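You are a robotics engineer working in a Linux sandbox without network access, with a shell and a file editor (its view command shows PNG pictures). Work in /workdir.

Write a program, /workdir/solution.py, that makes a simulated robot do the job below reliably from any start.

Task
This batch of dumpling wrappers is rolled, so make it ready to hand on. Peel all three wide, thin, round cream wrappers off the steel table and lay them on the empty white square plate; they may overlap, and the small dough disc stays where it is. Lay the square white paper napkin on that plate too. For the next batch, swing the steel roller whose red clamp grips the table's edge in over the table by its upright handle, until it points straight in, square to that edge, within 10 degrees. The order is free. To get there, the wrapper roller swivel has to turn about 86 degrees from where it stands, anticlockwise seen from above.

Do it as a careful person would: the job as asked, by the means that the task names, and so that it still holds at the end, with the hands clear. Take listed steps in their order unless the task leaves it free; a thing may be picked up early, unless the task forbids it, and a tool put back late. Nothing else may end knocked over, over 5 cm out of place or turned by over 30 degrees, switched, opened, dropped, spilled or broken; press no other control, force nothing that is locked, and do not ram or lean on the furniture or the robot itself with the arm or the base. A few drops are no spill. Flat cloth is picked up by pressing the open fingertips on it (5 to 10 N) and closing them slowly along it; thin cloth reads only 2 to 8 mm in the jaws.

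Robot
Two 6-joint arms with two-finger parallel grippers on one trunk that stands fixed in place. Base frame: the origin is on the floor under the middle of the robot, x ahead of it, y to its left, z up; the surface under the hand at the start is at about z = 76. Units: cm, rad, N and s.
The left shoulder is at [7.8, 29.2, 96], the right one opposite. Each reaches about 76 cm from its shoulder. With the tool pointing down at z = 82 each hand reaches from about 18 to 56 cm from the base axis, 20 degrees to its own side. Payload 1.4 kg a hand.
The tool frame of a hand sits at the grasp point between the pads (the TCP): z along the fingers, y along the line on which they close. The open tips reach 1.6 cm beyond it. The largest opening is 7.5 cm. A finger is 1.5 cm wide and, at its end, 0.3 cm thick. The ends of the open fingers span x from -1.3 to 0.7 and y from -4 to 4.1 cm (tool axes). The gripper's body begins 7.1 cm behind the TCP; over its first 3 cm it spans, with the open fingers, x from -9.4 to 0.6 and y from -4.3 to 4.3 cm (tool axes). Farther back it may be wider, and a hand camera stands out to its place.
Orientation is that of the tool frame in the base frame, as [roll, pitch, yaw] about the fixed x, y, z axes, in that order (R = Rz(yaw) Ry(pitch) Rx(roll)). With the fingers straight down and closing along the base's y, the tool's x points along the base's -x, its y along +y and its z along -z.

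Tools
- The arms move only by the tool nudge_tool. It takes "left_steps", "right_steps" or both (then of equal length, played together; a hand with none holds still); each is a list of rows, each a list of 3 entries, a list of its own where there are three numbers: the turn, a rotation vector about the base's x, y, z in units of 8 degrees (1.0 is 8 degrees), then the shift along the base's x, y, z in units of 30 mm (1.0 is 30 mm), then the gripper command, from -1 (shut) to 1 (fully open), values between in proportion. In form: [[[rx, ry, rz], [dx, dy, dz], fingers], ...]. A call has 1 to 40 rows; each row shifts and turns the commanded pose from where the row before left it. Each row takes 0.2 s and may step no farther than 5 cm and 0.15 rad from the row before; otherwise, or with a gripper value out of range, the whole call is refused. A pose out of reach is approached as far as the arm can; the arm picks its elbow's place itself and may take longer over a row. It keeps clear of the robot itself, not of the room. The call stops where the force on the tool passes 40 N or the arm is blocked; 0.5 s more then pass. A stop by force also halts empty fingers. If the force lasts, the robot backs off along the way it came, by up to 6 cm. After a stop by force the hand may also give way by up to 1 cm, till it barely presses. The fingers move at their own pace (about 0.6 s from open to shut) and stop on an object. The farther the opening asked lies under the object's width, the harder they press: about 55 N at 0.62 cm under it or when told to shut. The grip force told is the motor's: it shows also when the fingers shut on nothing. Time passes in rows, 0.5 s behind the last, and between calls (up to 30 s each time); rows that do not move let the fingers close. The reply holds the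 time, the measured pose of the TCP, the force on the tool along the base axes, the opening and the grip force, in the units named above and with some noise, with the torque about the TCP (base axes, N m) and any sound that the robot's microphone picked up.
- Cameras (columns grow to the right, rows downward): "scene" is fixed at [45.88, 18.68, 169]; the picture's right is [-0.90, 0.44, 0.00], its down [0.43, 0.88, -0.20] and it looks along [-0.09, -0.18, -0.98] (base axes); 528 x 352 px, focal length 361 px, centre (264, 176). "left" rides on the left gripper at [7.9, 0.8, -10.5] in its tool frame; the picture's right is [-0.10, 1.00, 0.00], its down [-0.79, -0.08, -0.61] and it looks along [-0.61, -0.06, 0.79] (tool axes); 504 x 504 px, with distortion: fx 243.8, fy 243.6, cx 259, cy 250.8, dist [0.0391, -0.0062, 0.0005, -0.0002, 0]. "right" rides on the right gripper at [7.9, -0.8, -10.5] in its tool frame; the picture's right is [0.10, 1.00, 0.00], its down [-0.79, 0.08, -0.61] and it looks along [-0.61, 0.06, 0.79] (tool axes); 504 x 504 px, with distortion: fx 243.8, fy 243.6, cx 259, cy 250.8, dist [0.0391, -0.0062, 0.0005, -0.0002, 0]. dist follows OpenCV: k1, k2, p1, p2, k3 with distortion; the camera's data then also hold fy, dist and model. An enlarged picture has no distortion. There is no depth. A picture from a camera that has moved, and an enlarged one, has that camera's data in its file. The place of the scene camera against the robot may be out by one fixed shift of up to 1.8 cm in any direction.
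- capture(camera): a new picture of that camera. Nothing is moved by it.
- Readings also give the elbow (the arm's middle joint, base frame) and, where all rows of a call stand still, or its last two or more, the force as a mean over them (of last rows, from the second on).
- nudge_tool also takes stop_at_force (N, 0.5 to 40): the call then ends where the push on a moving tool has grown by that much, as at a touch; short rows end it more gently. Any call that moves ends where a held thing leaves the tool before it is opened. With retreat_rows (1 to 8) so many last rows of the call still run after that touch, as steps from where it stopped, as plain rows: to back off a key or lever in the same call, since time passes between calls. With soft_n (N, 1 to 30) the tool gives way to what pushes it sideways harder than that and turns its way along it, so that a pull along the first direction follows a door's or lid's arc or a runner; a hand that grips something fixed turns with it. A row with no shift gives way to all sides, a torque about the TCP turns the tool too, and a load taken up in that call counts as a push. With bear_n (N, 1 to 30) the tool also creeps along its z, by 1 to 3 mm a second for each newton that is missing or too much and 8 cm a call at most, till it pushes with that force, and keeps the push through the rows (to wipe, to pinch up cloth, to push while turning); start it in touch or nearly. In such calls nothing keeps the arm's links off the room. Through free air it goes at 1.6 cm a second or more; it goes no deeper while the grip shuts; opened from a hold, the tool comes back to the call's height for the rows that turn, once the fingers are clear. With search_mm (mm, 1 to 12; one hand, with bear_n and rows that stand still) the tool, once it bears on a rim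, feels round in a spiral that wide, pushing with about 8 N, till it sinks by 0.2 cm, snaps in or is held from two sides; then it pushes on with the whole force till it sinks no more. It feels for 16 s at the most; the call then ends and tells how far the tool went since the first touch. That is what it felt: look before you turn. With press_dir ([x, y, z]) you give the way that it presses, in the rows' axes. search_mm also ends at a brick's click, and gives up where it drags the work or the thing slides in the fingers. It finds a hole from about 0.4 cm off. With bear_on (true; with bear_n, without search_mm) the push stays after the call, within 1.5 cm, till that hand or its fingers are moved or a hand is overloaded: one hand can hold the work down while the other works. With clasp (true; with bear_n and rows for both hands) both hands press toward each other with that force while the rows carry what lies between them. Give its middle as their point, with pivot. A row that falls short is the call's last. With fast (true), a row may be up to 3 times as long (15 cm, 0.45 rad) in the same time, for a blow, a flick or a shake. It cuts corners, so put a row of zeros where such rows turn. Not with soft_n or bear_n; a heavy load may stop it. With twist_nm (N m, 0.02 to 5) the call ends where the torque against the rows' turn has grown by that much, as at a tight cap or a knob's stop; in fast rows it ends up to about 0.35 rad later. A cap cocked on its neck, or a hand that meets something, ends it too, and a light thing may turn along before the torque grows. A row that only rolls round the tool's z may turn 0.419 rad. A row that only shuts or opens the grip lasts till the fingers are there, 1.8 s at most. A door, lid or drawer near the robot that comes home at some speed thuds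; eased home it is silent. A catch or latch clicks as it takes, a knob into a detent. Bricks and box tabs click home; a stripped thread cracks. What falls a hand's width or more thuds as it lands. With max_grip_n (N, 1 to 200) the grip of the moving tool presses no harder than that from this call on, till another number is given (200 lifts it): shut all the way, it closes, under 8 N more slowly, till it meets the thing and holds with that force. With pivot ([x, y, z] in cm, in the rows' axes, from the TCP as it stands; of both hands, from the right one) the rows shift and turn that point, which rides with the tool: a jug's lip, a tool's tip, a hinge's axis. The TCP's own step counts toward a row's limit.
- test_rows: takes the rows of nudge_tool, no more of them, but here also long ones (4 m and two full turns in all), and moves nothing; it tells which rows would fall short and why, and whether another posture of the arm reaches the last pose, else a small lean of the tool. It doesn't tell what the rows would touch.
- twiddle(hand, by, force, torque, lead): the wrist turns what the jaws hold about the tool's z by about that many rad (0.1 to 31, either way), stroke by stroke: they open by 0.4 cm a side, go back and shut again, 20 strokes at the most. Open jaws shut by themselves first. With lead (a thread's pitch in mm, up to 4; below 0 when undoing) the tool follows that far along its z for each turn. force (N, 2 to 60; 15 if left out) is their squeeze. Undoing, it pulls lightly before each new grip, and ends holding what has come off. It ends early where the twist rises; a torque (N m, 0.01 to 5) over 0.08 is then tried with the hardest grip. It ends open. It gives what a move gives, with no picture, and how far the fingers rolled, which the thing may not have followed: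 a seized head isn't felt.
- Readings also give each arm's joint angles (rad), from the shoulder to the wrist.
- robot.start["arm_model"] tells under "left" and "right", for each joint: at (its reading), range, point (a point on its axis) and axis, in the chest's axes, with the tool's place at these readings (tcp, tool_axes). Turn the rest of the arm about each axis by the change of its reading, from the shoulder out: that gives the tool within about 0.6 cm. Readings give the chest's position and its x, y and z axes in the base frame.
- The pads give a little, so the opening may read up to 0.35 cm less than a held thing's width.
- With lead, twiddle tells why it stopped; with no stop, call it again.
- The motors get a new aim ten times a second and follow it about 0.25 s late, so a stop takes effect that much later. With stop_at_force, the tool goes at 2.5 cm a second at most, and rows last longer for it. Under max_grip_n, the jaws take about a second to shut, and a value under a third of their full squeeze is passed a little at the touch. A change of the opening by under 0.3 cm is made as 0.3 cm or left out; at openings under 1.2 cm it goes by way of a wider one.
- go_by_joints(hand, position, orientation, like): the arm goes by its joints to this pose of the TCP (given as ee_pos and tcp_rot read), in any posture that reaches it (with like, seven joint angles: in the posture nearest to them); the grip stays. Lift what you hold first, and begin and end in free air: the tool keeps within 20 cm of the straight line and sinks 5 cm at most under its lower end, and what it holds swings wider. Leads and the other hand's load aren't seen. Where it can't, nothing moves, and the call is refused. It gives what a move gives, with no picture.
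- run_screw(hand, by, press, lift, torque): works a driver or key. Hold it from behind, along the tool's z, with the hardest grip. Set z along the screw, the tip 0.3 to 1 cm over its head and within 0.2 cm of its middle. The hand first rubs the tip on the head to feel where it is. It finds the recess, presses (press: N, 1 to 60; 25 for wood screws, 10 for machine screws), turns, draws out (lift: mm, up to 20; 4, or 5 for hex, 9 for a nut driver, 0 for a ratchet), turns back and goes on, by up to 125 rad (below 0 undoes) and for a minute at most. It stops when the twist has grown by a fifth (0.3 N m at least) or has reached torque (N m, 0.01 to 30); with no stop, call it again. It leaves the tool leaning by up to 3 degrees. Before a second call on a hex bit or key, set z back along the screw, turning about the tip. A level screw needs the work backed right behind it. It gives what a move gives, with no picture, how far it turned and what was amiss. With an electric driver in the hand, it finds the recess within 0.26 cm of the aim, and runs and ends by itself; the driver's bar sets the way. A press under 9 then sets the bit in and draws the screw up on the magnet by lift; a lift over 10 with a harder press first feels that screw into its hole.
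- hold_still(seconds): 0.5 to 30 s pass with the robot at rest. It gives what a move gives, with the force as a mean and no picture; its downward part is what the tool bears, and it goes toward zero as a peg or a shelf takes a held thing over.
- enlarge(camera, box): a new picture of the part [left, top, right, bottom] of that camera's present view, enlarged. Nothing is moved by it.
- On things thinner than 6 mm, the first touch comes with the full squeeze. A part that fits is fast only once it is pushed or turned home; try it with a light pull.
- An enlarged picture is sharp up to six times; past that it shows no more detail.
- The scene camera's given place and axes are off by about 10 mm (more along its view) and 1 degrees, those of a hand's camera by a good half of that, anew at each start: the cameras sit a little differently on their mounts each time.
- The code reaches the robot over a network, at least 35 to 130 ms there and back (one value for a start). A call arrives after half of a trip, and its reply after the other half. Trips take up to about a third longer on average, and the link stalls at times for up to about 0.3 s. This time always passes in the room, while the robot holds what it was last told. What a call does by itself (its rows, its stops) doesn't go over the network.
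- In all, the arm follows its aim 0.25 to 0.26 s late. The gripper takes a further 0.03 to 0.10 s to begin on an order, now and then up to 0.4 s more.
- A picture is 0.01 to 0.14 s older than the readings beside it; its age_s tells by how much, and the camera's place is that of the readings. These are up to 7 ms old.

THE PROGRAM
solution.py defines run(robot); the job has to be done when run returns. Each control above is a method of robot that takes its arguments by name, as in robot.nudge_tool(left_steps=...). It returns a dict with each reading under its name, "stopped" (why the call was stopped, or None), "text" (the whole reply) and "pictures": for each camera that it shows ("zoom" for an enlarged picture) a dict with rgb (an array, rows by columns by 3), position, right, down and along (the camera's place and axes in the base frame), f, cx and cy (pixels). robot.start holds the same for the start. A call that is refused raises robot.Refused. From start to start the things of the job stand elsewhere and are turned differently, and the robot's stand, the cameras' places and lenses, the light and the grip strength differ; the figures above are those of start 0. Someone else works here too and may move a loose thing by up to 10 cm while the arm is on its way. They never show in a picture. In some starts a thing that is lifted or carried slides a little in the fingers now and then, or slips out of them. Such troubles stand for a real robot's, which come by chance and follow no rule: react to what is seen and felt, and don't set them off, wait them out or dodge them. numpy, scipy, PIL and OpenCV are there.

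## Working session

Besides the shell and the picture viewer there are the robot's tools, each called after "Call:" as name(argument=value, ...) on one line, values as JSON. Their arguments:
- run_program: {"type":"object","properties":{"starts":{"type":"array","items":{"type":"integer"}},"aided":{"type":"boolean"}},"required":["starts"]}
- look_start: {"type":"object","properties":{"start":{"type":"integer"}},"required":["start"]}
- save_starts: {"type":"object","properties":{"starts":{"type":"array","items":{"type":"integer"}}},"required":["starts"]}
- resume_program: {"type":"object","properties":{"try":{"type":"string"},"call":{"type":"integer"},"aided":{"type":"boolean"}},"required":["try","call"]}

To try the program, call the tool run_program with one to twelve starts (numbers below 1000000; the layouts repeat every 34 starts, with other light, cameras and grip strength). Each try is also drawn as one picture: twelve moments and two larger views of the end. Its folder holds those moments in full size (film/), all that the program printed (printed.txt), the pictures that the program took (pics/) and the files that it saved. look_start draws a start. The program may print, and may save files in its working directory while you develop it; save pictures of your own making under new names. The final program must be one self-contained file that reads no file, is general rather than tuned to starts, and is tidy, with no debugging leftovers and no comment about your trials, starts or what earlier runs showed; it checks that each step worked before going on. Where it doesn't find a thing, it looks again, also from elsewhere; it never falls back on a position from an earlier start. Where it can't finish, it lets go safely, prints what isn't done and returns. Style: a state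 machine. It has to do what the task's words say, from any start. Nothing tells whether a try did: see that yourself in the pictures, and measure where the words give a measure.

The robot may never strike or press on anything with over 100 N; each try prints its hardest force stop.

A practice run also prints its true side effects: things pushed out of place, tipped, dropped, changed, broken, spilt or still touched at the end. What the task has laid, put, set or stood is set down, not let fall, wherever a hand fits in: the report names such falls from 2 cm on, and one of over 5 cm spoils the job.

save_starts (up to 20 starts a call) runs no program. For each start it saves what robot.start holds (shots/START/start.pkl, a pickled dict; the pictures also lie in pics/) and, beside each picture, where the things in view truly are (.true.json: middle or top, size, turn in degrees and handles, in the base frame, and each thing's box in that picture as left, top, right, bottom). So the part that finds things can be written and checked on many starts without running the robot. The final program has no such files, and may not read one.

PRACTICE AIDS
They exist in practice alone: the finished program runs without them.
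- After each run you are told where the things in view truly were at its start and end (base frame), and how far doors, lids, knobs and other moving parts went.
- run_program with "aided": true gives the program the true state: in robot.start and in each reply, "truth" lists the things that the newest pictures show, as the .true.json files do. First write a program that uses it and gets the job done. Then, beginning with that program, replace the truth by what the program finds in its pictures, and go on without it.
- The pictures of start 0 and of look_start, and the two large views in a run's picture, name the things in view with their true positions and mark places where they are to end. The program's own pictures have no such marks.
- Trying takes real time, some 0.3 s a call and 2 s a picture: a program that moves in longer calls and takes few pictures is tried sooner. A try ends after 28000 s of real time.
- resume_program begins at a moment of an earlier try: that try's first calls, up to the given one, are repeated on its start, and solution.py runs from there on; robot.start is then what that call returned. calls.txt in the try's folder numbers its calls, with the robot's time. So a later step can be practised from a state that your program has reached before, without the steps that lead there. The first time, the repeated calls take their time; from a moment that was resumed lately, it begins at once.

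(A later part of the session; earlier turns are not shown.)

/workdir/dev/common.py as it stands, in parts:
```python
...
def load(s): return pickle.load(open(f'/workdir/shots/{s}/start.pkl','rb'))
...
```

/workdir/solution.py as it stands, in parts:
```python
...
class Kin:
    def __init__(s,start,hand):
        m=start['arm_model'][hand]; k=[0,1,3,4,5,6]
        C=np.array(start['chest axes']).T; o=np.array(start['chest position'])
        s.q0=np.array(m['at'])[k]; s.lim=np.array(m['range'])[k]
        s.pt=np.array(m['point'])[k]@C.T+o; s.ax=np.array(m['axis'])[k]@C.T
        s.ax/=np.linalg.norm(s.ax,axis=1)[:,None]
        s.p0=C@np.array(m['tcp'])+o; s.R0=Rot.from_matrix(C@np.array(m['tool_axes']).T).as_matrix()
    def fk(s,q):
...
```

View /workdir/dev/v.png

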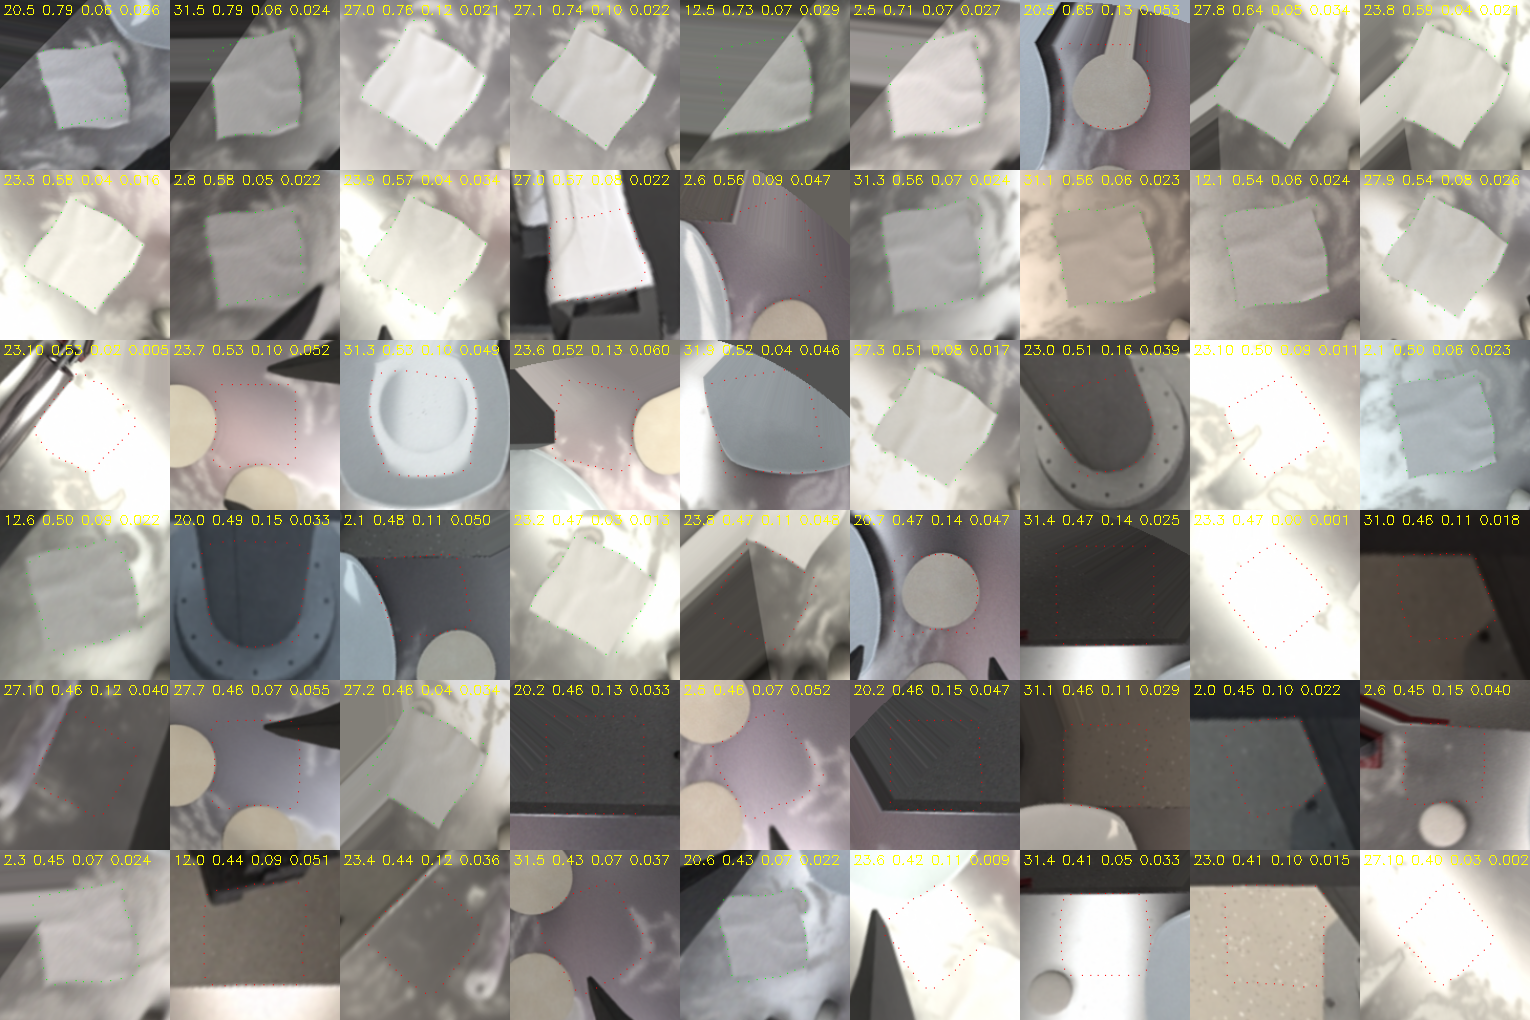

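```bash
cd /workdir/dev; cat > p_motion.py <<'E'

# ---------------------------------------------------------------- arms

def unit(angle):
    """The level unit vector of a heading."""
    return np.array([np.cos(angle), np.sin(angle), 0.0])


def bearing(vector):
    return float(np.arctan2(vector[1], vector[0]))


def wrapped(angle):
    return (angle + np.pi) % (2 * np.pi) - np.pi


def at_height(point, z):
    return np.array([point[0], point[1], z], float)


def apart(a, b):
    """The level distance of two points."""
    return float(np.hypot(a[0] - b[0], a[1] - b[1]))


def turn_matrix(vector):
    return Rotation.from_rotvec(vector).as_matrix()


def turn_between(before, after):
    return Rotation.from_matrix(after @ before.T).as_rotvec()


@dataclass
class Pose:
    """A tool whose fingertips are level and which leans out by `tilt` along `heading`."""
    point: np.ndarray
    heading: float
    tilt: float

    @property
    def axes(self):
        c, s = np.cos(self.heading), np.sin(self.heading)
        ct, st = np.cos(self.tilt), np.sin(self.tilt)
        return np.array([[-ct * c, -s, st * c], [-ct * s, c, st * s], [-st, 0, -ct]])

    def moved(self, shift):
        return Pose(self.point + shift, self.heading, self.tilt)

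    def at(self, z):
        return Pose(at_height(self.point, z), self.heading, self.tilt)


class Chain:
    """The kinematics of one arm."""
    JOINTS = [0, 1, 3, 4, 5, 6]
    COMPLIANCE = 1 / np.array([80.0, 80.0, 80.0, 20.0, 10.0, 10.0])  # rad per N m

    def __init__(self, start, side):
        model = start["arm_model"][side]
        chest, origin = np.array(start["chest axes"]).T, np.array(start["chest position"])
        self.rest = np.array(model["at"])[self.JOINTS]
        self.limits = np.array(model["range"])[self.JOINTS]
        self.points = np.array(model["point"])[self.JOINTS] @ chest.T + origin
        axes = np.array(model["axis"])[self.JOINTS] @ chest.T
        self.axes = axes / np.linalg.norm(axes, axis=1)[:, None]
        self.tcp = chest @ np.array(model["tcp"]) + origin
        self.tool = Rotation.from_matrix(chest @ np.array(model["tool_axes"]).T).as_matrix()
        # Kept short of the limits, and of a straight elbow, so that no row is cut short.
        self.limits += [0.04, -0.04]
        self.limits[2, 0] = 0.38

    def forward(self, angles):
        """The tool's place, its axes and the Jacobian (cm, rad)."""
        turn, shift, axes, points = np.eye(3), np.zeros(3), [], []
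        steps = turn_matrix(self.axes * (angles - self.rest)[:, None])
        for axis, point, step in zip(self.axes, self.points, steps):
            axes.append(turn @ axis)
            points.append(turn @ point + shift)
            shift, turn = shift + turn @ (point - step @ point), turn @ step
        tcp, axes = turn @ self.tcp + shift, np.array(axes)
        return tcp, turn @ self.tool, np.vstack([np.cross(axes, tcp - points).T, axes.T])

    def solve(self, point, axes):
        """Joint angles for a tool pose, or None where it is out of reach."""
        weight = np.array([1, 1, 1, 20, 20, 20])
        angles = self.rest.copy()
        for _ in range(40):
            tcp, tool, jacobian = self.forward(angles)
            error = weight * np.r_[point - tcp, turn_between(tool, axes)]
            if np.linalg.norm(error) < 0.1:
                return angles
            jacobian = weight[:, None] * jacobian
            step = jacobian.T @ np.linalg.solve(jacobian @ jacobian.T + np.eye(6), error)
            angles = np.clip(angles + step * min(1, 0.4 / np.abs(step).max()), *self.limits.T)
        return None

    def give(self, point, axes, force):
        """The shift and turn by which the soft joints yield to a push from below."""
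        angles = self.solve(point, axes)
        if angles is None:
            return np.array([0, 0, 0.7 * force]), np.zeros(3)
        jacobian = self.forward(angles)[2]
        motion = jacobian @ (self.COMPLIANCE * jacobian[2] / 100 * force)
        return motion[:3], motion[3:]


class Blocked(Exception):
    """A move was stopped before its end."""


class Arm:
    """One arm, moved in poses that allow for the hand's true turn against its readings."""

    def __init__(self, robot, side):
        self.robot, self.side = robot, side
        self.chain = Chain(robot.start, side)
        self.shoulder = self.chain.points[0]
        self.reading = robot.start
        self.skew = np.eye(3)
        self.opening = self.width
        self.aim = (self.place, self.read_axes)

    @property
    def place(self):
        return np.array(self.reading[f"{self.side}_ee_pos"], float)

    @property
    def read_axes(self):
        return Rotation.from_euler("xyz", self.reading[f"{self.side}_tcp_rot"]).as_matrix()

    @property
    def width(self):
        return self.reading[f"{self.side}_grip_width"]

    @property
    def pose(self):
        axes = self.read_axes @ self.skew
        heading = wrapped(bearing(axes[:, 1]) - np.pi / 2)
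        return Pose(self.place, heading, float(np.arctan2(axes[:, 2] @ unit(heading), -axes[2, 2])))

    def heading_to(self, point):
        return bearing(np.asarray(point)[:2] - self.shoulder[:2])

    def span_to(self, point):
        return apart(point, self.shoulder)

    def out(self, heading, span, z, tilt):
        """The pose that stands `span` from the shoulder along `heading`."""
        return Pose(at_height(self.shoulder + span * unit(heading), z), heading, tilt)

    def reaches(self, pose):
        return self.chain.solve(pose.point, pose.axes @ self.skew.T) is not None

    def leaning(self, point, least, most, heading=None):
        """The most upright pose at `point` within reach, or None."""
        heading = self.heading_to(point) if heading is None else heading
        for tilt in np.arange(least, most + 1e-6, 2 * DEG):
            pose = Pose(np.array(point, float), heading, tilt)
            if self.reaches(pose):
                return pose
        return None

    def command(self, pose, press=0.0):
        """What to command for the tool to stand at `pose`, bearing down with `press` N."""
        point, axes = pose.point, pose.axes @ self.skew.T
        if press:
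            shift, turn = self.chain.give(point, axes, press)
            point, axes = point - shift, turn_matrix(-turn) @ axes
        return point, axes

    def play(self, commands, opening=None, step=2.5, dwell=0, **options):
        """Runs through commanded poses in rows of at most `step` cm."""
        self.opening = self.opening if opening is None else opening
        grip, rows = float(np.clip(2 * self.opening / MAX_OPENING - 1, -1, 1)), []
        for point, axes in commands:
            shift, turn = point - self.aim[0], turn_between(self.aim[1], axes)
            count = max(1, int(np.ceil(max(np.linalg.norm(shift) / step, np.linalg.norm(turn) / 0.1))))
            rows += [[(turn / count / (8 * DEG)).tolist(), (shift / count / 3).tolist(), grip]] * count
            self.aim = (point, axes)
        self.send(rows + [[[0, 0, 0], [0, 0, 0], grip]] * dwell, **options)

    def send(self, rows, **options):
        for first in range(0, len(rows), 40):
            self.reading = self.robot.nudge_tool(**{f"{self.side}_steps": rows[first:first + 40]}, **options)
            if self.reading["stopped"]:
                self.aim = (self.place, self.read_axes)
                raise Blocked(self.reading["stopped"])

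    def follow(self, poses, opening=None, step=2.5, dwell=0, press=0.0, **options):
        self.play([self.command(pose, press) for pose in poses], opening, step, dwell, **options)

    def travel(self, goal, opening=None, step=3.0):
        """Swings about the shoulder to `goal` through free air, leaning out where it must."""
        for _ in range(2):
            start = self.pose
            ends = [np.array([self.heading_to(p.point), self.span_to(p.point), p.point[2], p.tilt,
                              wrapped(p.heading - self.heading_to(p.point))]) for p in (start, goal)]
            count = int(np.ceil(max(np.linalg.norm(goal.point - start.point) / step,
                                    np.linalg.norm(turn_between(start.axes, goal.axes)) / 0.09, 1)))
            path = []
            for share in np.arange(1, count) / count:
                heading, span, z, tilt, aside = ends[0] + share * (ends[1] - ends[0])
                pose = Pose(self.out(heading, span, z, tilt).point, heading + aside, tilt)
                path.append(self.leaning(pose.point, tilt, tilt + 20 * DEG, pose.heading) or pose)
            self.follow(path + [goal], opening, 1.4 * step, dwell=1)
            if np.linalg.norm(self.place - self.aim[0]) < 1.8 and \
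                    np.linalg.norm(turn_between(self.read_axes, self.aim[1])) < 4 * DEG:
                return
            self.aim = (self.place, self.read_axes)

    def rise(self, z, step=2.0):
        """Goes straight up to `z`, and in toward the shoulder where that is out of reach."""
        pose = self.pose
        if pose.point[2] < z - 0.5:
            pose = pose.at(z)
            while not self.reaches(pose) and self.span_to(pose.point) > 25:
                pose = pose.moved(-unit(self.heading_to(pose.point)))
            self.follow([pose], step=step)

    def ease_fingers(self, opening, step=0.35):
        """Opens or closes the fingers slowly, with the arm at rest."""
        count = max(1, int(abs(opening - self.opening) / step))
        grips = 2 * np.linspace(self.opening, opening, count + 1)[1:] / MAX_OPENING - 1
        self.opening = opening
        self.send([[[0, 0, 0], [0, 0, 0], float(np.clip(grip, -1, 1))] for grip in [*grips, grips[-1]]])
E
cat > head0.py <<'E'
import itertools
from dataclasses import dataclass, field
import cv2
import numpy as np
from scipy import ndimage, signal
from scipy.optimize import least_squares
from scipy.spatial.transform import Rotation
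DEG = np.pi / 180
MAX_OPENING = 7.5
E
cat > e4.py <<'E'
import pickle
LOG=[]
def say(*a): print(*a,file=open('out.txt','a'))
def things(robot,name,cam='scene'):
    r=robot.capture(camera=cam); return [t for t in r['truth'] if name in t['name']]
def brief(ts): return [(t['centre'],t.get('lies_open'),t.get('top_z')) for t in ts]
def st(A,tag): say(tag,A.reading['t'],A.place,'tilt %.1f'%(A.pose.tilt/DEG),'F',A.reading[A.side+'_force'],'w',A.width,A.reading[A.side+'_grasp_force'])
def pinch(robot,A,c,d,L,w,F,dest,name,drag,zf):
    c=np.array(c); u=unit(A.heading_to(c)); g=A.leaning(at_height(c-d*u,77.5),16*DEG,46*DEG)
    say('====',name,c,'d',d,'w',w,'F',F,'drag',drag,'zf',zf,'tilt',g.tilt/DEG)
    A.rise(86); A.travel(g.at(85).moved(-3*u),w); A.follow([g.at(80)]); st(A,'above')
    A.follow([g.at(77.7)],step=0.6); A.follow([g],step=0.5,press=F,dwell=1); st(A,'pressed')
    A.ease_fingers(0.7); A.play([],0,dwell=3); st(A,'shut')
    A.follow([g.at(77.7)],step=0.8); top=78+L+1
    A.follow([g.at(top).moved(-2*u)],step=0.8); st(A,'lift'); say(brief(things(robot,name,'left')))
    u=unit(A.heading_to(dest)); pf=at_height(dest-d*u,zf)
    e=A.leaning(at_height(pf+drag*u,top),16*DEG,46*DEG); A.travel(e,step=2); robot.capture(camera='left')
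    f=Pose(pf,e.heading,e.tilt)
    A.follow([e.at(zf+0.75*L),f],step=0.6,dwell=1); st(A,'laid'); robot.capture(camera='left')
    A.ease_fingers(w); A.follow([f.moved([0,0,3]),f.moved(-2*u+[0,0,9])],step=1); 
    ts=things(robot,name,'left'); t=min(ts,key=lambda t:apart(t['centre'],dest)); say('RESULT',np.round(np.array(t['centre'])-dest,1),t['lies_open'],t['top_z']); print(name[:4],d,w,F,drag,zf,'->',np.round(np.array(t['centre'])-dest,1)[:2],t['lies_open'])
def run(robot):
    L=Arm(robot,'left'); R=Arm(robot,'right'); T=robot.start['truth']
    W=sorted([t['centre'] for t in T if 'dumpling' in t['name']]); N=[t['centre'] for t in T if 'napkin' in t['name']][0]
    P=np.array([t['centre'] for t in T if 'plate' in t['name']][0])
    R.rise(98); R.travel(R.out(-20*DEG,22,100,10*DEG))
    k=int(abs(P[1]*10))%2
    pinch(robot,L,W[0],2,6,2.5,6,P+[-2,2,0],'dumpling',4 if k else 2,79.3)
    pinch(robot,L,W[1],1.5,5.5,2.5 if k else 3.2,4,P+[2,2,0],'dumpling',4,79.3)
    pinch(robot,L,W[2],2,6,3.2,5,P+[2,-2,0],'dumpling',5,80 if k else 79.3)
    pinch(robot,L,N,3.5,8,3,6,P+[-1,-1,0],'napkin',5,79.8)
    piv=np.array([t['pivot'] for t in T if 'swivel' in t['name']][0]); a0=bearing([t['axis'] for t in T if t['name']=='wrapper roller'][0])
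    L.rise(95)
    if piv[1]>5: A=L
    else: A=R; L.travel(L.out(20*DEG,25,98,10*DEG))
    arc=lambda off,tilt:[Pose(at_height(piv+27.2*unit(a),83),a+off,tilt) for a in a0+np.linspace(0,86,30)*DEG]
    for tilt,off in itertools.product((40,45,50,55),(0,10,-10,20,-20,30,-30)):
        path=arc(off*DEG,tilt*DEG)
        if all(A.reaches(p) for p in path[::3]+path[-1:]): break
    say('roller',tilt,off); g=path[0]
    A.travel(g.moved(-7*unit(g.heading)+[0,0,12]),7.5); robot.capture(camera=A.side)
    A.follow([g.moved(-6*unit(g.heading)+[0,0,3])]); robot.capture(camera=A.side)
    A.follow([g],step=1); robot.capture(camera=A.side); st(A,'at')
    A.play([],0,dwell=5,max_grip_n=25); st(A,'grip'); robot.capture(camera=A.side)
    for i in range(0,30,6): A.follow(path[i:i+6],step=1); st(A,'arc'); say('   err',(A.place-A.aim[0]).round(1))
    robot.capture(camera=A.side); A.ease_fingers(7.5,1); g=path[-1]
    A.follow([g.moved(-6*unit(g.heading)+[0,0,4])],step=1); robot.capture(camera=A.side); A.rise(97); robot.capture(camera=A.side)
E
cat head0.py p_motion.py e4.py > ../solution.py; python3 -c "
import sys; sys.path.insert(0,'..'); from solution import *; from common import *; import time
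class R: start=load(2)
A=Arm(R,'left'); t=time.time()
for r in (22,40,50,58,62,65,66,67): 
    p=A.leaning([6+r,30,77.5],16*DEG,46*DEG); print(r,p and round(p.tilt/DEG), p and [x.round(2) for x in A.chain.give(p.point,p.axes,6)])
print(time.time()-t)"
```

```text
22 16 [array([ 1.03, -0.  ,  0.54]), array([-0.  , -0.04,  0.  ])]
40 16 [array([ 1.37, -0.  ,  1.48]), array([-0.  , -0.05,  0.  ])]
50 16 [array([ 1.49, -0.  ,  2.25]), array([-0.  , -0.06,  0.  ])]
58 22 [array([ 1.68, -0.  ,  3.11]), array([-0.  , -0.08,  0.  ])]
62 32 [array([ 2.07, -0.  ,  3.82]), array([-0. , -0.1,  0. ])]
65 40 [array([ 2.32, -0.  ,  4.45]), array([-0.  , -0.11,  0.  ])]
66 42 [array([ 2.34, -0.  ,  4.65]), array([-0.  , -0.11,  0.  ])]
67 44 [array([ 2.36, -0.  ,  4.84]), array([-0.  , -0.12,  0.  ])]
0.23885393142700195
```

Call:
run_program(starts=[2,27,12], aided=true)

```text
start 2: the program ran to its end; ended at 158 s after 86 calls; force stops 0; side effects: none; picture: runs/006_start2/film.png
truly, at the start (base frame, cm): finished dumpling wrapper middle [64.0, 31.0, 76.1], its own corners [[61.2, 33.9, 76.1], [61.2, 28.3, 76.1], [66.9, 28.0, 76.1], [66.8, 33.7, 76.1]], 100% lying open; plate of wrappers middle [49.7, 14.9, 77.0], turned -165.0 degrees; finished dumpling wrapper middle [52.0, 31.0, 76.1], its own corners [[49.1, 33.9, 76.1], [49.2, 28.2, 76.1], [55.0, 28.0, 76.1], [54.9, 33.9, 76.1]], 100% lying open; finished dumpling wrapper middle [70.0, 19.0, 76.1], its own corners [[67.2, 22.0, 76.1], [66.9, 16.1, 76.1], [73.1, 16.5, 76.1], [73.0, 21.8, 76.1]], 100% lying open; paper napkin middle [70.0, 2.0, 76.1], its own corners [[63.9, 5.5, 76.0], [65.9, -3.7, 76.0], [75.5, -1.9, 76.0], [73.7, 7.4, 76.1]], 100% lying open; wrapper roller swivel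 middle [42.6, -12.1, 78.1], turned to 0.0 degrees (shut 0.0, open 360.0); wrapper roller middle [44.0, -25.6, 78.0], turned to 0.0 degrees (shut 0.0, open 360.0); wrapper roller handle middle [45.8, -38.0, 81.7], turned to -0.0 degrees (shut 0.0, open 30.0); dough disc middle [50.0, -4.0, 76.5]
truly, at the end (base frame, cm): finished dumpling wrapper middle [51.3, 17.7, 77.4], its own corners [[49.8, 20.4, 77.2], [48.0, 17.4, 77.2], [52.2, 14.7, 77.0], [54.8, 18.6, 77.5]], 73% lying open; plate of wrappers middle [49.7, 14.9, 77.0], turned -165.0 degrees; finished dumpling wrapper middle [46.8, 17.3, 77.2], its own corners [[44.2, 19.2, 77.2], [44.2, 16.9, 77.0], [48.8, 14.1, 76.9], [49.6, 19.2, 77.0]], 74% lying open; finished dumpling wrapper middle [50.8, 12.5, 77.3], its own corners [[48.6, 13.9, 77.3], [47.4, 11.6, 77.3], [53.2, 9.7, 77.1], [54.3, 14.3, 76.9]], 79% lying open; paper napkin middle [47.4, 14.0, 78.6], its own corners [[43.7, 17.1, 79.7], [44.1, 9.2, 77.5], [52.1, 10.0, 80.2], [50.2, 18.4, 78.0]], 76% lying open; wrapper roller swivel middle [43.1, -11.7, 78.1], turned to 82.1 degrees (shut 0.0, open 360.0); wrapper roller handle middle [69.1, -12.0, 81.7], turned to -0.0 degrees (shut 0.0, open 30.0); wrapper roller middle [56.6, -12.1, 78.0], turned to -1034.9 degrees (shut 0.0, open 360.0); dough piece middle [75.2, -17.9, 77.2]; dough piece middle [76.5, -15.3, 77.3]; dough piece middle [79.9, -11.8, 77.2]; dough disc middle [50.0, -4.0, 76.5]; dough piece middle [80.8, -16.7, 77.1]; dough piece middle [83.2, -9.8, 77.3]; dough piece middle [82.9, -18.8, 77.1]; dough piece middle [82.2, -22.4, 77.2]
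truly, parts that move: wrapper roller swivel turns from 0 (shut) to 360 (open) degrees: 0 at the start, -2.7 to 82.1 on the way, 82.1 at the end; wrapper roller turns from 0 (shut) to 360 (open) degrees: 0 at the start, -1034.9 to 34 on the way, -1034.9 at the end; wrapper roller handle turns from 0 (shut) to 30 (open) degrees: -0 at the start, -0 to -0 on the way, -0 at the end
dump 2 2.5 6 4 79.3 -> [0.1 0.2] 0.74
dump 1.5 2.5 4 4 79.3 -> [-0.3  0.7] 0.73
dump 2 3.2 5 5 80 -> [-0.8  0. ] 0.64
napk 3.5 3 6 5 79.8 -> [-1.3  0.1] 0.76

start 27: the program ran to its end; ended at 162 s after 92 calls; force stops 0; side effects: none; picture: runs/006_start27/film.png
truly, at the start (base frame, cm): finished dumpling wrapper middle [23.3, 60.1, 76.1], its own corners [[19.3, 60.2, 76.1], [23.3, 56.2, 76.1], [27.5, 60.0, 76.1], [23.4, 64.1, 76.1]], 100% lying open; plate of wrappers middle [26.6, 33.4, 77.0], turned 139.0 degrees; finished dumpling wrapper middle [14.8, 51.6, 76.1], its own corners [[10.7, 51.6, 76.1], [14.8, 47.7, 76.1], [19.1, 51.6, 76.1], [14.8, 55.7, 76.1]], 100% lying open; finished dumpling wrapper middle [36.1, 55.9, 76.1], its own corners [[32.0, 56.0, 76.1], [35.9, 51.7, 76.1], [40.0, 56.3, 76.1], [36.2, 60.0, 76.1]], 100% lying open; paper napkin middle [48.1, 43.9, 76.1], its own corners [[41.3, 42.0, 76.0], [49.2, 36.9, 76.0], [54.7, 45.0, 76.0], [46.9, 50.3, 76.1]], 100% lying open; wrapper roller swivel middle [38.7, 14.5, 78.1], turned to 0.0 degrees (shut 0.0, open 360.0); wrapper roller middle [49.2, 6.0, 78.0], turned to 0.0 degrees (shut 0.0, open 360.0); dough disc middle [38.2, 25.4, 76.5]; wrapper roller handle middle [59.3, -1.5, 81.7], turned to -0.0 degrees (shut 0.0, open 30.0); dough piece middle [48.0, 55.0, 77.2]; dough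 piece middle [43.3, 65.7, 77.1]; dough piece middle [55.2, 52.4, 77.2]; dough piece middle [52.0, 58.5, 77.2]; dough piece middle [42.1, 68.6, 77.2]; dough piece middle [51.7, 61.8, 77.3]; dough piece middle [45.9, 67.2, 77.2]
truly, at the end (base frame, cm): finished dumpling wrapper middle [23.0, 59.8, 76.1], its own corners [[19.0, 60.2, 76.1], [22.6, 56.0, 76.1], [27.1, 59.5, 76.1], [23.3, 63.8, 76.1]], 100% lying open; plate of wrappers middle [26.6, 33.4, 77.0], turned 139.0 degrees; finished dumpling wrapper middle [14.8, 51.6, 76.1], its own corners [[10.7, 51.6, 76.1], [14.8, 47.7, 76.1], [19.1, 51.6, 76.1], [14.8, 55.7, 76.1]], 100% lying open; paper napkin middle [26.8, 32.7, 77.7], its own corners [[21.8, 35.0, 78.5], [23.3, 27.7, 78.1], [32.5, 29.8, 77.5], [28.6, 38.1, 76.8]], 79% lying open; wrapper roller swivel middle [38.7, 15.1, 78.1], turned to 82.7 degrees (shut 0.0, open 360.0); wrapper roller handle middle [57.2, 33.5, 81.7], turned to -0.0 degrees (shut 0.0, open 30.0); wrapper roller middle [48.4, 24.5, 78.0], turned to -1012.9 degrees (shut 0.0, open 360.0); dough piece middle [64.9, 36.3, 77.3]; dough piece middle [65.9, 33.5, 77.2]; dough piece middle [64.8, 41.1, 77.2]; dough piece middle [68.9, 38.2, 77.1]; dough piece middle [65.8, 44.8, 77.3]; dough piece middle [72.0, 38.3, 77.1]; dough piece middle [58.5, 50.9, 77.2]; dough piece middle [63.7, 48.6, 77.2]; dough piece middle [74.0, 35.2, 77.2]
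truly, parts that move: wrapper roller swivel turns from 0 (shut) to 360 (open) degrees: 0 at the start, -3.8 to 82.7 on the way, 82.7 at the end; wrapper roller turns from 0 (shut) to 360 (open) degrees: 0 at the start, -1012.9 to 47.4 on the way, -1012.9 at the end; wrapper roller handle turns from 0 (shut) to 30 (open) degrees: -0 at the start, -0 to -0 on the way, -0 at the end
dump 2 2.5 6 2 79.3 -> [-9.8 16.2] 1.0
dump 1.5 3.2 4 4 79.3 -> [-13.8  16.2] 1.0
dump 2 3.2 5 5 79.3 -> [-0.9 -0.2] 1.0
napk 3.5 3 6 5 79.8 -> [-0.1  0.6] 0.78

start 12: the program ran to its end; ended at 155 s after 87 calls; force stops 0; side effects: none; picture: runs/006_start12/film.png
truly, at the start (base frame, cm): finished dumpling wrapper middle [54.0, 31.0, 76.1], its own corners [[51.2, 33.9, 76.1], [51.2, 28.3, 76.1], [56.9, 28.0, 76.1], [56.8, 33.7, 76.1]], 100% lying open; plate of wrappers middle [38.6, 15.5, 77.0], turned 13.0 degrees; finished dumpling wrapper middle [42.0, 31.0, 76.1], its own corners [[39.1, 33.9, 76.1], [39.2, 28.2, 76.1], [45.0, 28.0, 76.1], [44.9, 33.9, 76.1]], 100% lying open; finished dumpling wrapper middle [60.0, 19.0, 76.1], its own corners [[57.2, 22.0, 76.1], [56.9, 16.1, 76.1], [63.1, 16.5, 76.1], [63.0, 21.8, 76.1]], 100% lying open; paper napkin middle [60.0, 2.0, 76.1], its own corners [[53.9, 5.5, 76.0], [55.9, -3.7, 76.0], [65.5, -1.9, 76.0], [63.7, 7.4, 76.1]], 100% lying open; wrapper roller swivel middle [32.6, -12.1, 78.1], turned to 0.0 degrees (shut 0.0, open 360.0); wrapper roller middle [34.0, -25.6, 78.0], turned to 0.0 degrees (shut 0.0, open 360.0); dough disc middle [40.0, -4.0, 76.5]; wrapper roller handle middle [35.8, -38.0, 81.7], turned to -0.0 degrees (shut 0.0, open 30.0); dough piece middle [65.2, -17.9, 77.2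]; dough piece middle [66.5, -15.3, 77.3]; dough piece middle [67.9, 9.9, 77.2]; dough piece middle [71.1, 3.1, 77.2]; dough piece middle [69.9, -11.8, 77.2]; dough piece middle [70.8, -16.7, 77.1]; dough piece middle [72.2, -22.4, 77.2]
truly, at the end (base frame, cm): finished dumpling wrapper middle [53.9, 32.0, 76.1], its own corners [[51.5, 35.2, 76.1], [50.8, 29.7, 76.1], [56.4, 28.7, 76.1], [57.0, 34.4, 76.1]], 100% lying open; plate of wrappers middle [38.6, 15.5, 77.0], turned 13.0 degrees; finished dumpling wrapper middle [41.9, 32.0, 76.1], its own corners [[39.1, 35.0, 76.1], [38.9, 29.3, 76.1], [44.7, 28.8, 76.1], [44.9, 34.6, 76.1]], 100% lying open; finished dumpling wrapper middle [60.1, 19.9, 76.1], its own corners [[58.1, 23.5, 76.1], [56.5, 17.9, 76.1], [62.6, 16.8, 76.1], [63.7, 21.9, 76.1]], 100% lying open; paper napkin middle [37.9, 14.9, 77.1], its own corners [[32.3, 17.7, 77.9], [33.7, 9.6, 77.3], [43.3, 11.1, 77.1], [41.3, 20.3, 76.9]], 98% lying open; wrapper roller swivel middle [33.1, -11.6, 78.1], turned to 82.8 degrees (shut 0.0, open 360.0); wrapper roller handle middle [59.2, -11.7, 81.7], turned to -0.0 degrees (shut 0.0, open 30.0); wrapper roller middle [46.6, -11.9, 78.0], turned to -960.0 degrees (shut 0.0, open 360.0); dough piece middle [66.5, -15.3, 77.3]; dough piece middle [65.2, -17.9, 77.2]; dough disc middle [40.0, -4.0, 76.5]; dough piece middle [69.9, -11.8, 77.2]; dough piece middle [70.8, -16.7, 77.1]; dough piece middle [73.2, -9.8, 77.3]; dough piece middle [72.9, -18.8, 77.1]; dough piece middle [72.3, -0.4, 77.2]
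truly, parts that move: wrapper roller swivel turns from 0 (shut) to 360 (open) degrees: 0 at the start, -4.5 to 82.8 on the way, 82.8 at the end; wrapper roller turns from 0 (shut) to 360 (open) degrees: 0 at the start, -960 to 56.2 on the way, -960 at the end; wrapper roller handle turns from 0 (shut) to 30 (open) degrees: -0 at the start, -0 to -0 on the way, -0 at the end
dump 2 2.5 6 4 79.3 -> [ 5.3 14.5] 1.0
dump 1.5 2.5 4 4 79.3 -> [ 1.3 14.5] 1.0
dump 2 3.2 5 5 80 -> [ 1.3 18.5] 1.0
napk 3.5 3 6 5 79.8 -> [0.3 0.4] 0.98
```

```bash
cd /workdir; ls; ls dev; wc -l dev/*.py
```

```text
dev
pics
runs
shots
solution.py
start0
common.py
e1.py
e2.py
e3.py
e4.py
h.png
head0.py
kin.py
left_med.png
lib0.py
m0.png
m18.png
m27.png
m9.png
mont.py
p_motion.py
plot.py
right_med.png
t1.py
t2.py
t3.py
t4.py
t5.pkl
t5.py
t6.py
t7.py
t8.py
t9.py
v.png
vis0.py
vis1.py
   10 dev/common.py
   24 dev/e1.py
   40 dev/e2.py
   30 dev/e3.py
   47 dev/e4.py
    9 dev/head0.py
   29 dev/kin.py
   40 dev/lib0.py
   10 dev/mont.py
  226 dev/p_motion.py
   14 dev/plot.py
   17 dev/t1.py
   24 dev/t2.py
   12 dev/t3.py
   15 dev/t4.py
   22 dev/t5.py
    6 dev/t6.py
   33 dev/t7.py
   37 dev/t8.py
    9 dev/t9.py
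   13 dev/vis0.py
   87 dev/vis1.py
  754 total
```

```bash
cd /workdir/dev; cat head0.py p_motion.py
```

```text
import itertools
from dataclasses import dataclass, field
import cv2
import numpy as np
from scipy import ndimage, signal
from scipy.optimize import least_squares
from scipy.spatial.transform import Rotation
DEG = np.pi / 180
MAX_OPENING = 7.5

# ---------------------------------------------------------------- arms

def unit(angle):
    """The level unit vector of a heading."""
    return np.array([np.cos(angle), np.sin(angle), 0.0])


def bearing(vector):
    return float(np.arctan2(vector[1], vector[0]))


def wrapped(angle):
    return (angle + np.pi) % (2 * np.pi) - np.pi


def at_height(point, z):
    return np.array([point[0], point[1], z], float)


def apart(a, b):
    """The level distance of two points."""
    return float(np.hypot(a[0] - b[0], a[1] - b[1]))


def turn_matrix(vector):
    return Rotation.from_rotvec(vector).as_matrix()


def turn_between(before, after):
    return Rotation.from_matrix(after @ before.T).as_rotvec()


@dataclass
class Pose:
    """A tool whose fingertips are level and which leans out by `tilt` along `heading`."""
    point: np.ndarray
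    heading: float
    tilt: float

    @property
    def axes(self):
        c, s = np.cos(self.heading), np.sin(self.heading)
        ct, st = np.cos(self.tilt), np.sin(self.tilt)
        return np.array([[-ct * c, -s, st * c], [-ct * s, c, st * s], [-st, 0, -ct]])

    def moved(self, shift):
        return Pose(self.point + shift, self.heading, self.tilt)

    def at(self, z):
        return Pose(at_height(self.point, z), self.heading, self.tilt)


class Chain:
    """The kinematics of one arm."""
    JOINTS = [0, 1, 3, 4, 5, 6]
    COMPLIANCE = 1 / np.array([80.0, 80.0, 80.0, 20.0, 10.0, 10.0])  # rad per N m

    def __init__(self, start, side):
        model = start["arm_model"][side]
        chest, origin = np.array(start["chest axes"]).T, np.array(start["chest position"])
        self.rest = np.array(model["at"])[self.JOINTS]
        self.limits = np.array(model["range"])[self.JOINTS]
        self.points = np.array(model["point"])[self.JOINTS] @ chest.T + origin
        axes = np.array(model["axis"])[self.JOINTS] @ chest.T
        self.axes = axes / np.linalg.norm(axes, axis=1)[:, None]
        self.tcp = chest @ np.array(model["tcp"]) + origin
        self.tool = Rotation.from_matrix(chest @ np.array(model["tool_axes"]).T).as_matrix()
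        # Kept short of the limits, and of a straight elbow, so that no row is cut short.
        self.limits += [0.04, -0.04]
        self.limits[2, 0] = 0.38

    def forward(self, angles):
        """The tool's place, its axes and the Jacobian (cm, rad)."""
        turn, shift, axes, points = np.eye(3), np.zeros(3), [], []
        steps = turn_matrix(self.axes * (angles - self.rest)[:, None])
        for axis, point, step in zip(self.axes, self.points, steps):
            axes.append(turn @ axis)
            points.append(turn @ point + shift)
            shift, turn = shift + turn @ (point - step @ point), turn @ step
        tcp, axes = turn @ self.tcp + shift, np.array(axes)
        return tcp, turn @ self.tool, np.vstack([np.cross(axes, tcp - points).T, axes.T])

    def solve(self, point, axes):
        """Joint angles for a tool pose, or None where it is out of reach."""
        weight = np.array([1, 1, 1, 20, 20, 20])
        angles = self.rest.copy()
        for _ in range(40):
            tcp, tool, jacobian = self.forward(angles)
            error = weight * np.r_[point - tcp, turn_between(tool, axes)]
            if np.linalg.norm(error) < 0.1:
                return angles
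            jacobian = weight[:, None] * jacobian
            step = jacobian.T @ np.linalg.solve(jacobian @ jacobian.T + np.eye(6), error)
            angles = np.clip(angles + step * min(1, 0.4 / np.abs(step).max()), *self.limits.T)
        return None

    def give(self, point, axes, force):
        """The shift and turn by which the soft joints yield to a push from below."""
        angles = self.solve(point, axes)
        if angles is None:
            return np.array([0, 0, 0.7 * force]), np.zeros(3)
        jacobian = self.forward(angles)[2]
        motion = jacobian @ (self.COMPLIANCE * jacobian[2] / 100 * force)
        return motion[:3], motion[3:]


class Blocked(Exception):
    """A move was stopped before its end."""


class Arm:
    """One arm, moved in poses that allow for the hand's true turn against its readings."""

    def __init__(self, robot, side):
        self.robot, self.side = robot, side
        self.chain = Chain(robot.start, side)
        self.shoulder = self.chain.points[0]
        self.reading = robot.start
        self.skew = np.eye(3)
        self.opening = self.width
        self.aim = (self.place, self.read_axes)

    @property
    def place(self):
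        return np.array(self.reading[f"{self.side}_ee_pos"], float)

    @property
    def read_axes(self):
        return Rotation.from_euler("xyz", self.reading[f"{self.side}_tcp_rot"]).as_matrix()

    @property
    def width(self):
        return self.reading[f"{self.side}_grip_width"]

    @property
    def pose(self):
        axes = self.read_axes @ self.skew
        heading = wrapped(bearing(axes[:, 1]) - np.pi / 2)
        return Pose(self.place, heading, float(np.arctan2(axes[:, 2] @ unit(heading), -axes[2, 2])))

    def heading_to(self, point):
        return bearing(np.asarray(point)[:2] - self.shoulder[:2])

    def span_to(self, point):
        return apart(point, self.shoulder)

    def out(self, heading, span, z, tilt):
        """The pose that stands `span` from the shoulder along `heading`."""
        return Pose(at_height(self.shoulder + span * unit(heading), z), heading, tilt)

    def reaches(self, pose):
        return self.chain.solve(pose.point, pose.axes @ self.skew.T) is not None

    def leaning(self, point, least, most, heading=None):
        """The most upright pose at `point` within reach, or None."""
        heading = self.heading_to(point) if heading is None else heading
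        for tilt in np.arange(least, most + 1e-6, 2 * DEG):
            pose = Pose(np.array(point, float), heading, tilt)
            if self.reaches(pose):
                return pose
        return None

    def command(self, pose, press=0.0):
        """What to command for the tool to stand at `pose`, bearing down with `press` N."""
        point, axes = pose.point, pose.axes @ self.skew.T
        if press:
            shift, turn = self.chain.give(point, axes, press)
            point, axes = point - shift, turn_matrix(-turn) @ axes
        return point, axes

    def play(self, commands, opening=None, step=2.5, dwell=0, **options):
        """Runs through commanded poses in rows of at most `step` cm."""
        self.opening = self.opening if opening is None else opening
        grip, rows = float(np.clip(2 * self.opening / MAX_OPENING - 1, -1, 1)), []
        for point, axes in commands:
            shift, turn = point - self.aim[0], turn_between(self.aim[1], axes)
            count = max(1, int(np.ceil(max(np.linalg.norm(shift) / step, np.linalg.norm(turn) / 0.1))))
            rows += [[(turn / count / (8 * DEG)).tolist(), (shift / count / 3).tolist(), grip]] * count
            self.aim = (point, axes)
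        self.send(rows + [[[0, 0, 0], [0, 0, 0], grip]] * dwell, **options)

    def send(self, rows, **options):
        for first in range(0, len(rows), 40):
            self.reading = self.robot.nudge_tool(**{f"{self.side}_steps": rows[first:first + 40]}, **options)
            if self.reading["stopped"]:
                self.aim = (self.place, self.read_axes)
                raise Blocked(self.reading["stopped"])

    def follow(self, poses, opening=None, step=2.5, dwell=0, press=0.0, **options):
        self.play([self.command(pose, press) for pose in poses], opening, step, dwell, **options)

    def travel(self, goal, opening=None, step=3.0):
        """Swings about the shoulder to `goal` through free air, leaning out where it must."""
        for _ in range(2):
            start = self.pose
            ends = [np.array([self.heading_to(p.point), self.span_to(p.point), p.point[2], p.tilt,
                              wrapped(p.heading - self.heading_to(p.point))]) for p in (start, goal)]
            count = int(np.ceil(max(np.linalg.norm(goal.point - start.point) / step,
                                    np.linalg.norm(turn_between(start.axes, goal.axes)) / 0.09, 1)))
            path = []
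            for share in np.arange(1, count) / count:
                heading, span, z, tilt, aside = ends[0] + share * (ends[1] - ends[0])
                pose = Pose(self.out(heading, span, z, tilt).point, heading + aside, tilt)
                path.append(self.leaning(pose.point, tilt, tilt + 20 * DEG, pose.heading) or pose)
            self.follow(path + [goal], opening, 1.4 * step, dwell=1)
            if np.linalg.norm(self.place - self.aim[0]) < 1.8 and \
                    np.linalg.norm(turn_between(self.read_axes, self.aim[1])) < 4 * DEG:
                return
            self.aim = (self.place, self.read_axes)

    def rise(self, z, step=2.0):
        """Goes straight up to `z`, and in toward the shoulder where that is out of reach."""
        pose = self.pose
        if pose.point[2] < z - 0.5:
            pose = pose.at(z)
            while not self.reaches(pose) and self.span_to(pose.point) > 25:
                pose = pose.moved(-unit(self.heading_to(pose.point)))
            self.follow([pose], step=step)

    def ease_fingers(self, opening, step=0.35):
        """Opens or closes the fingers slowly, with the arm at rest."""
        count = max(1, int(abs(opening - self.opening) / step))
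        grips = 2 * np.linspace(self.opening, opening, count + 1)[1:] / MAX_OPENING - 1
        self.opening = opening
        self.send([[[0, 0, 0], [0, 0, 0], float(np.clip(grip, -1, 1))] for grip in [*grips, grips[-1]]])
```

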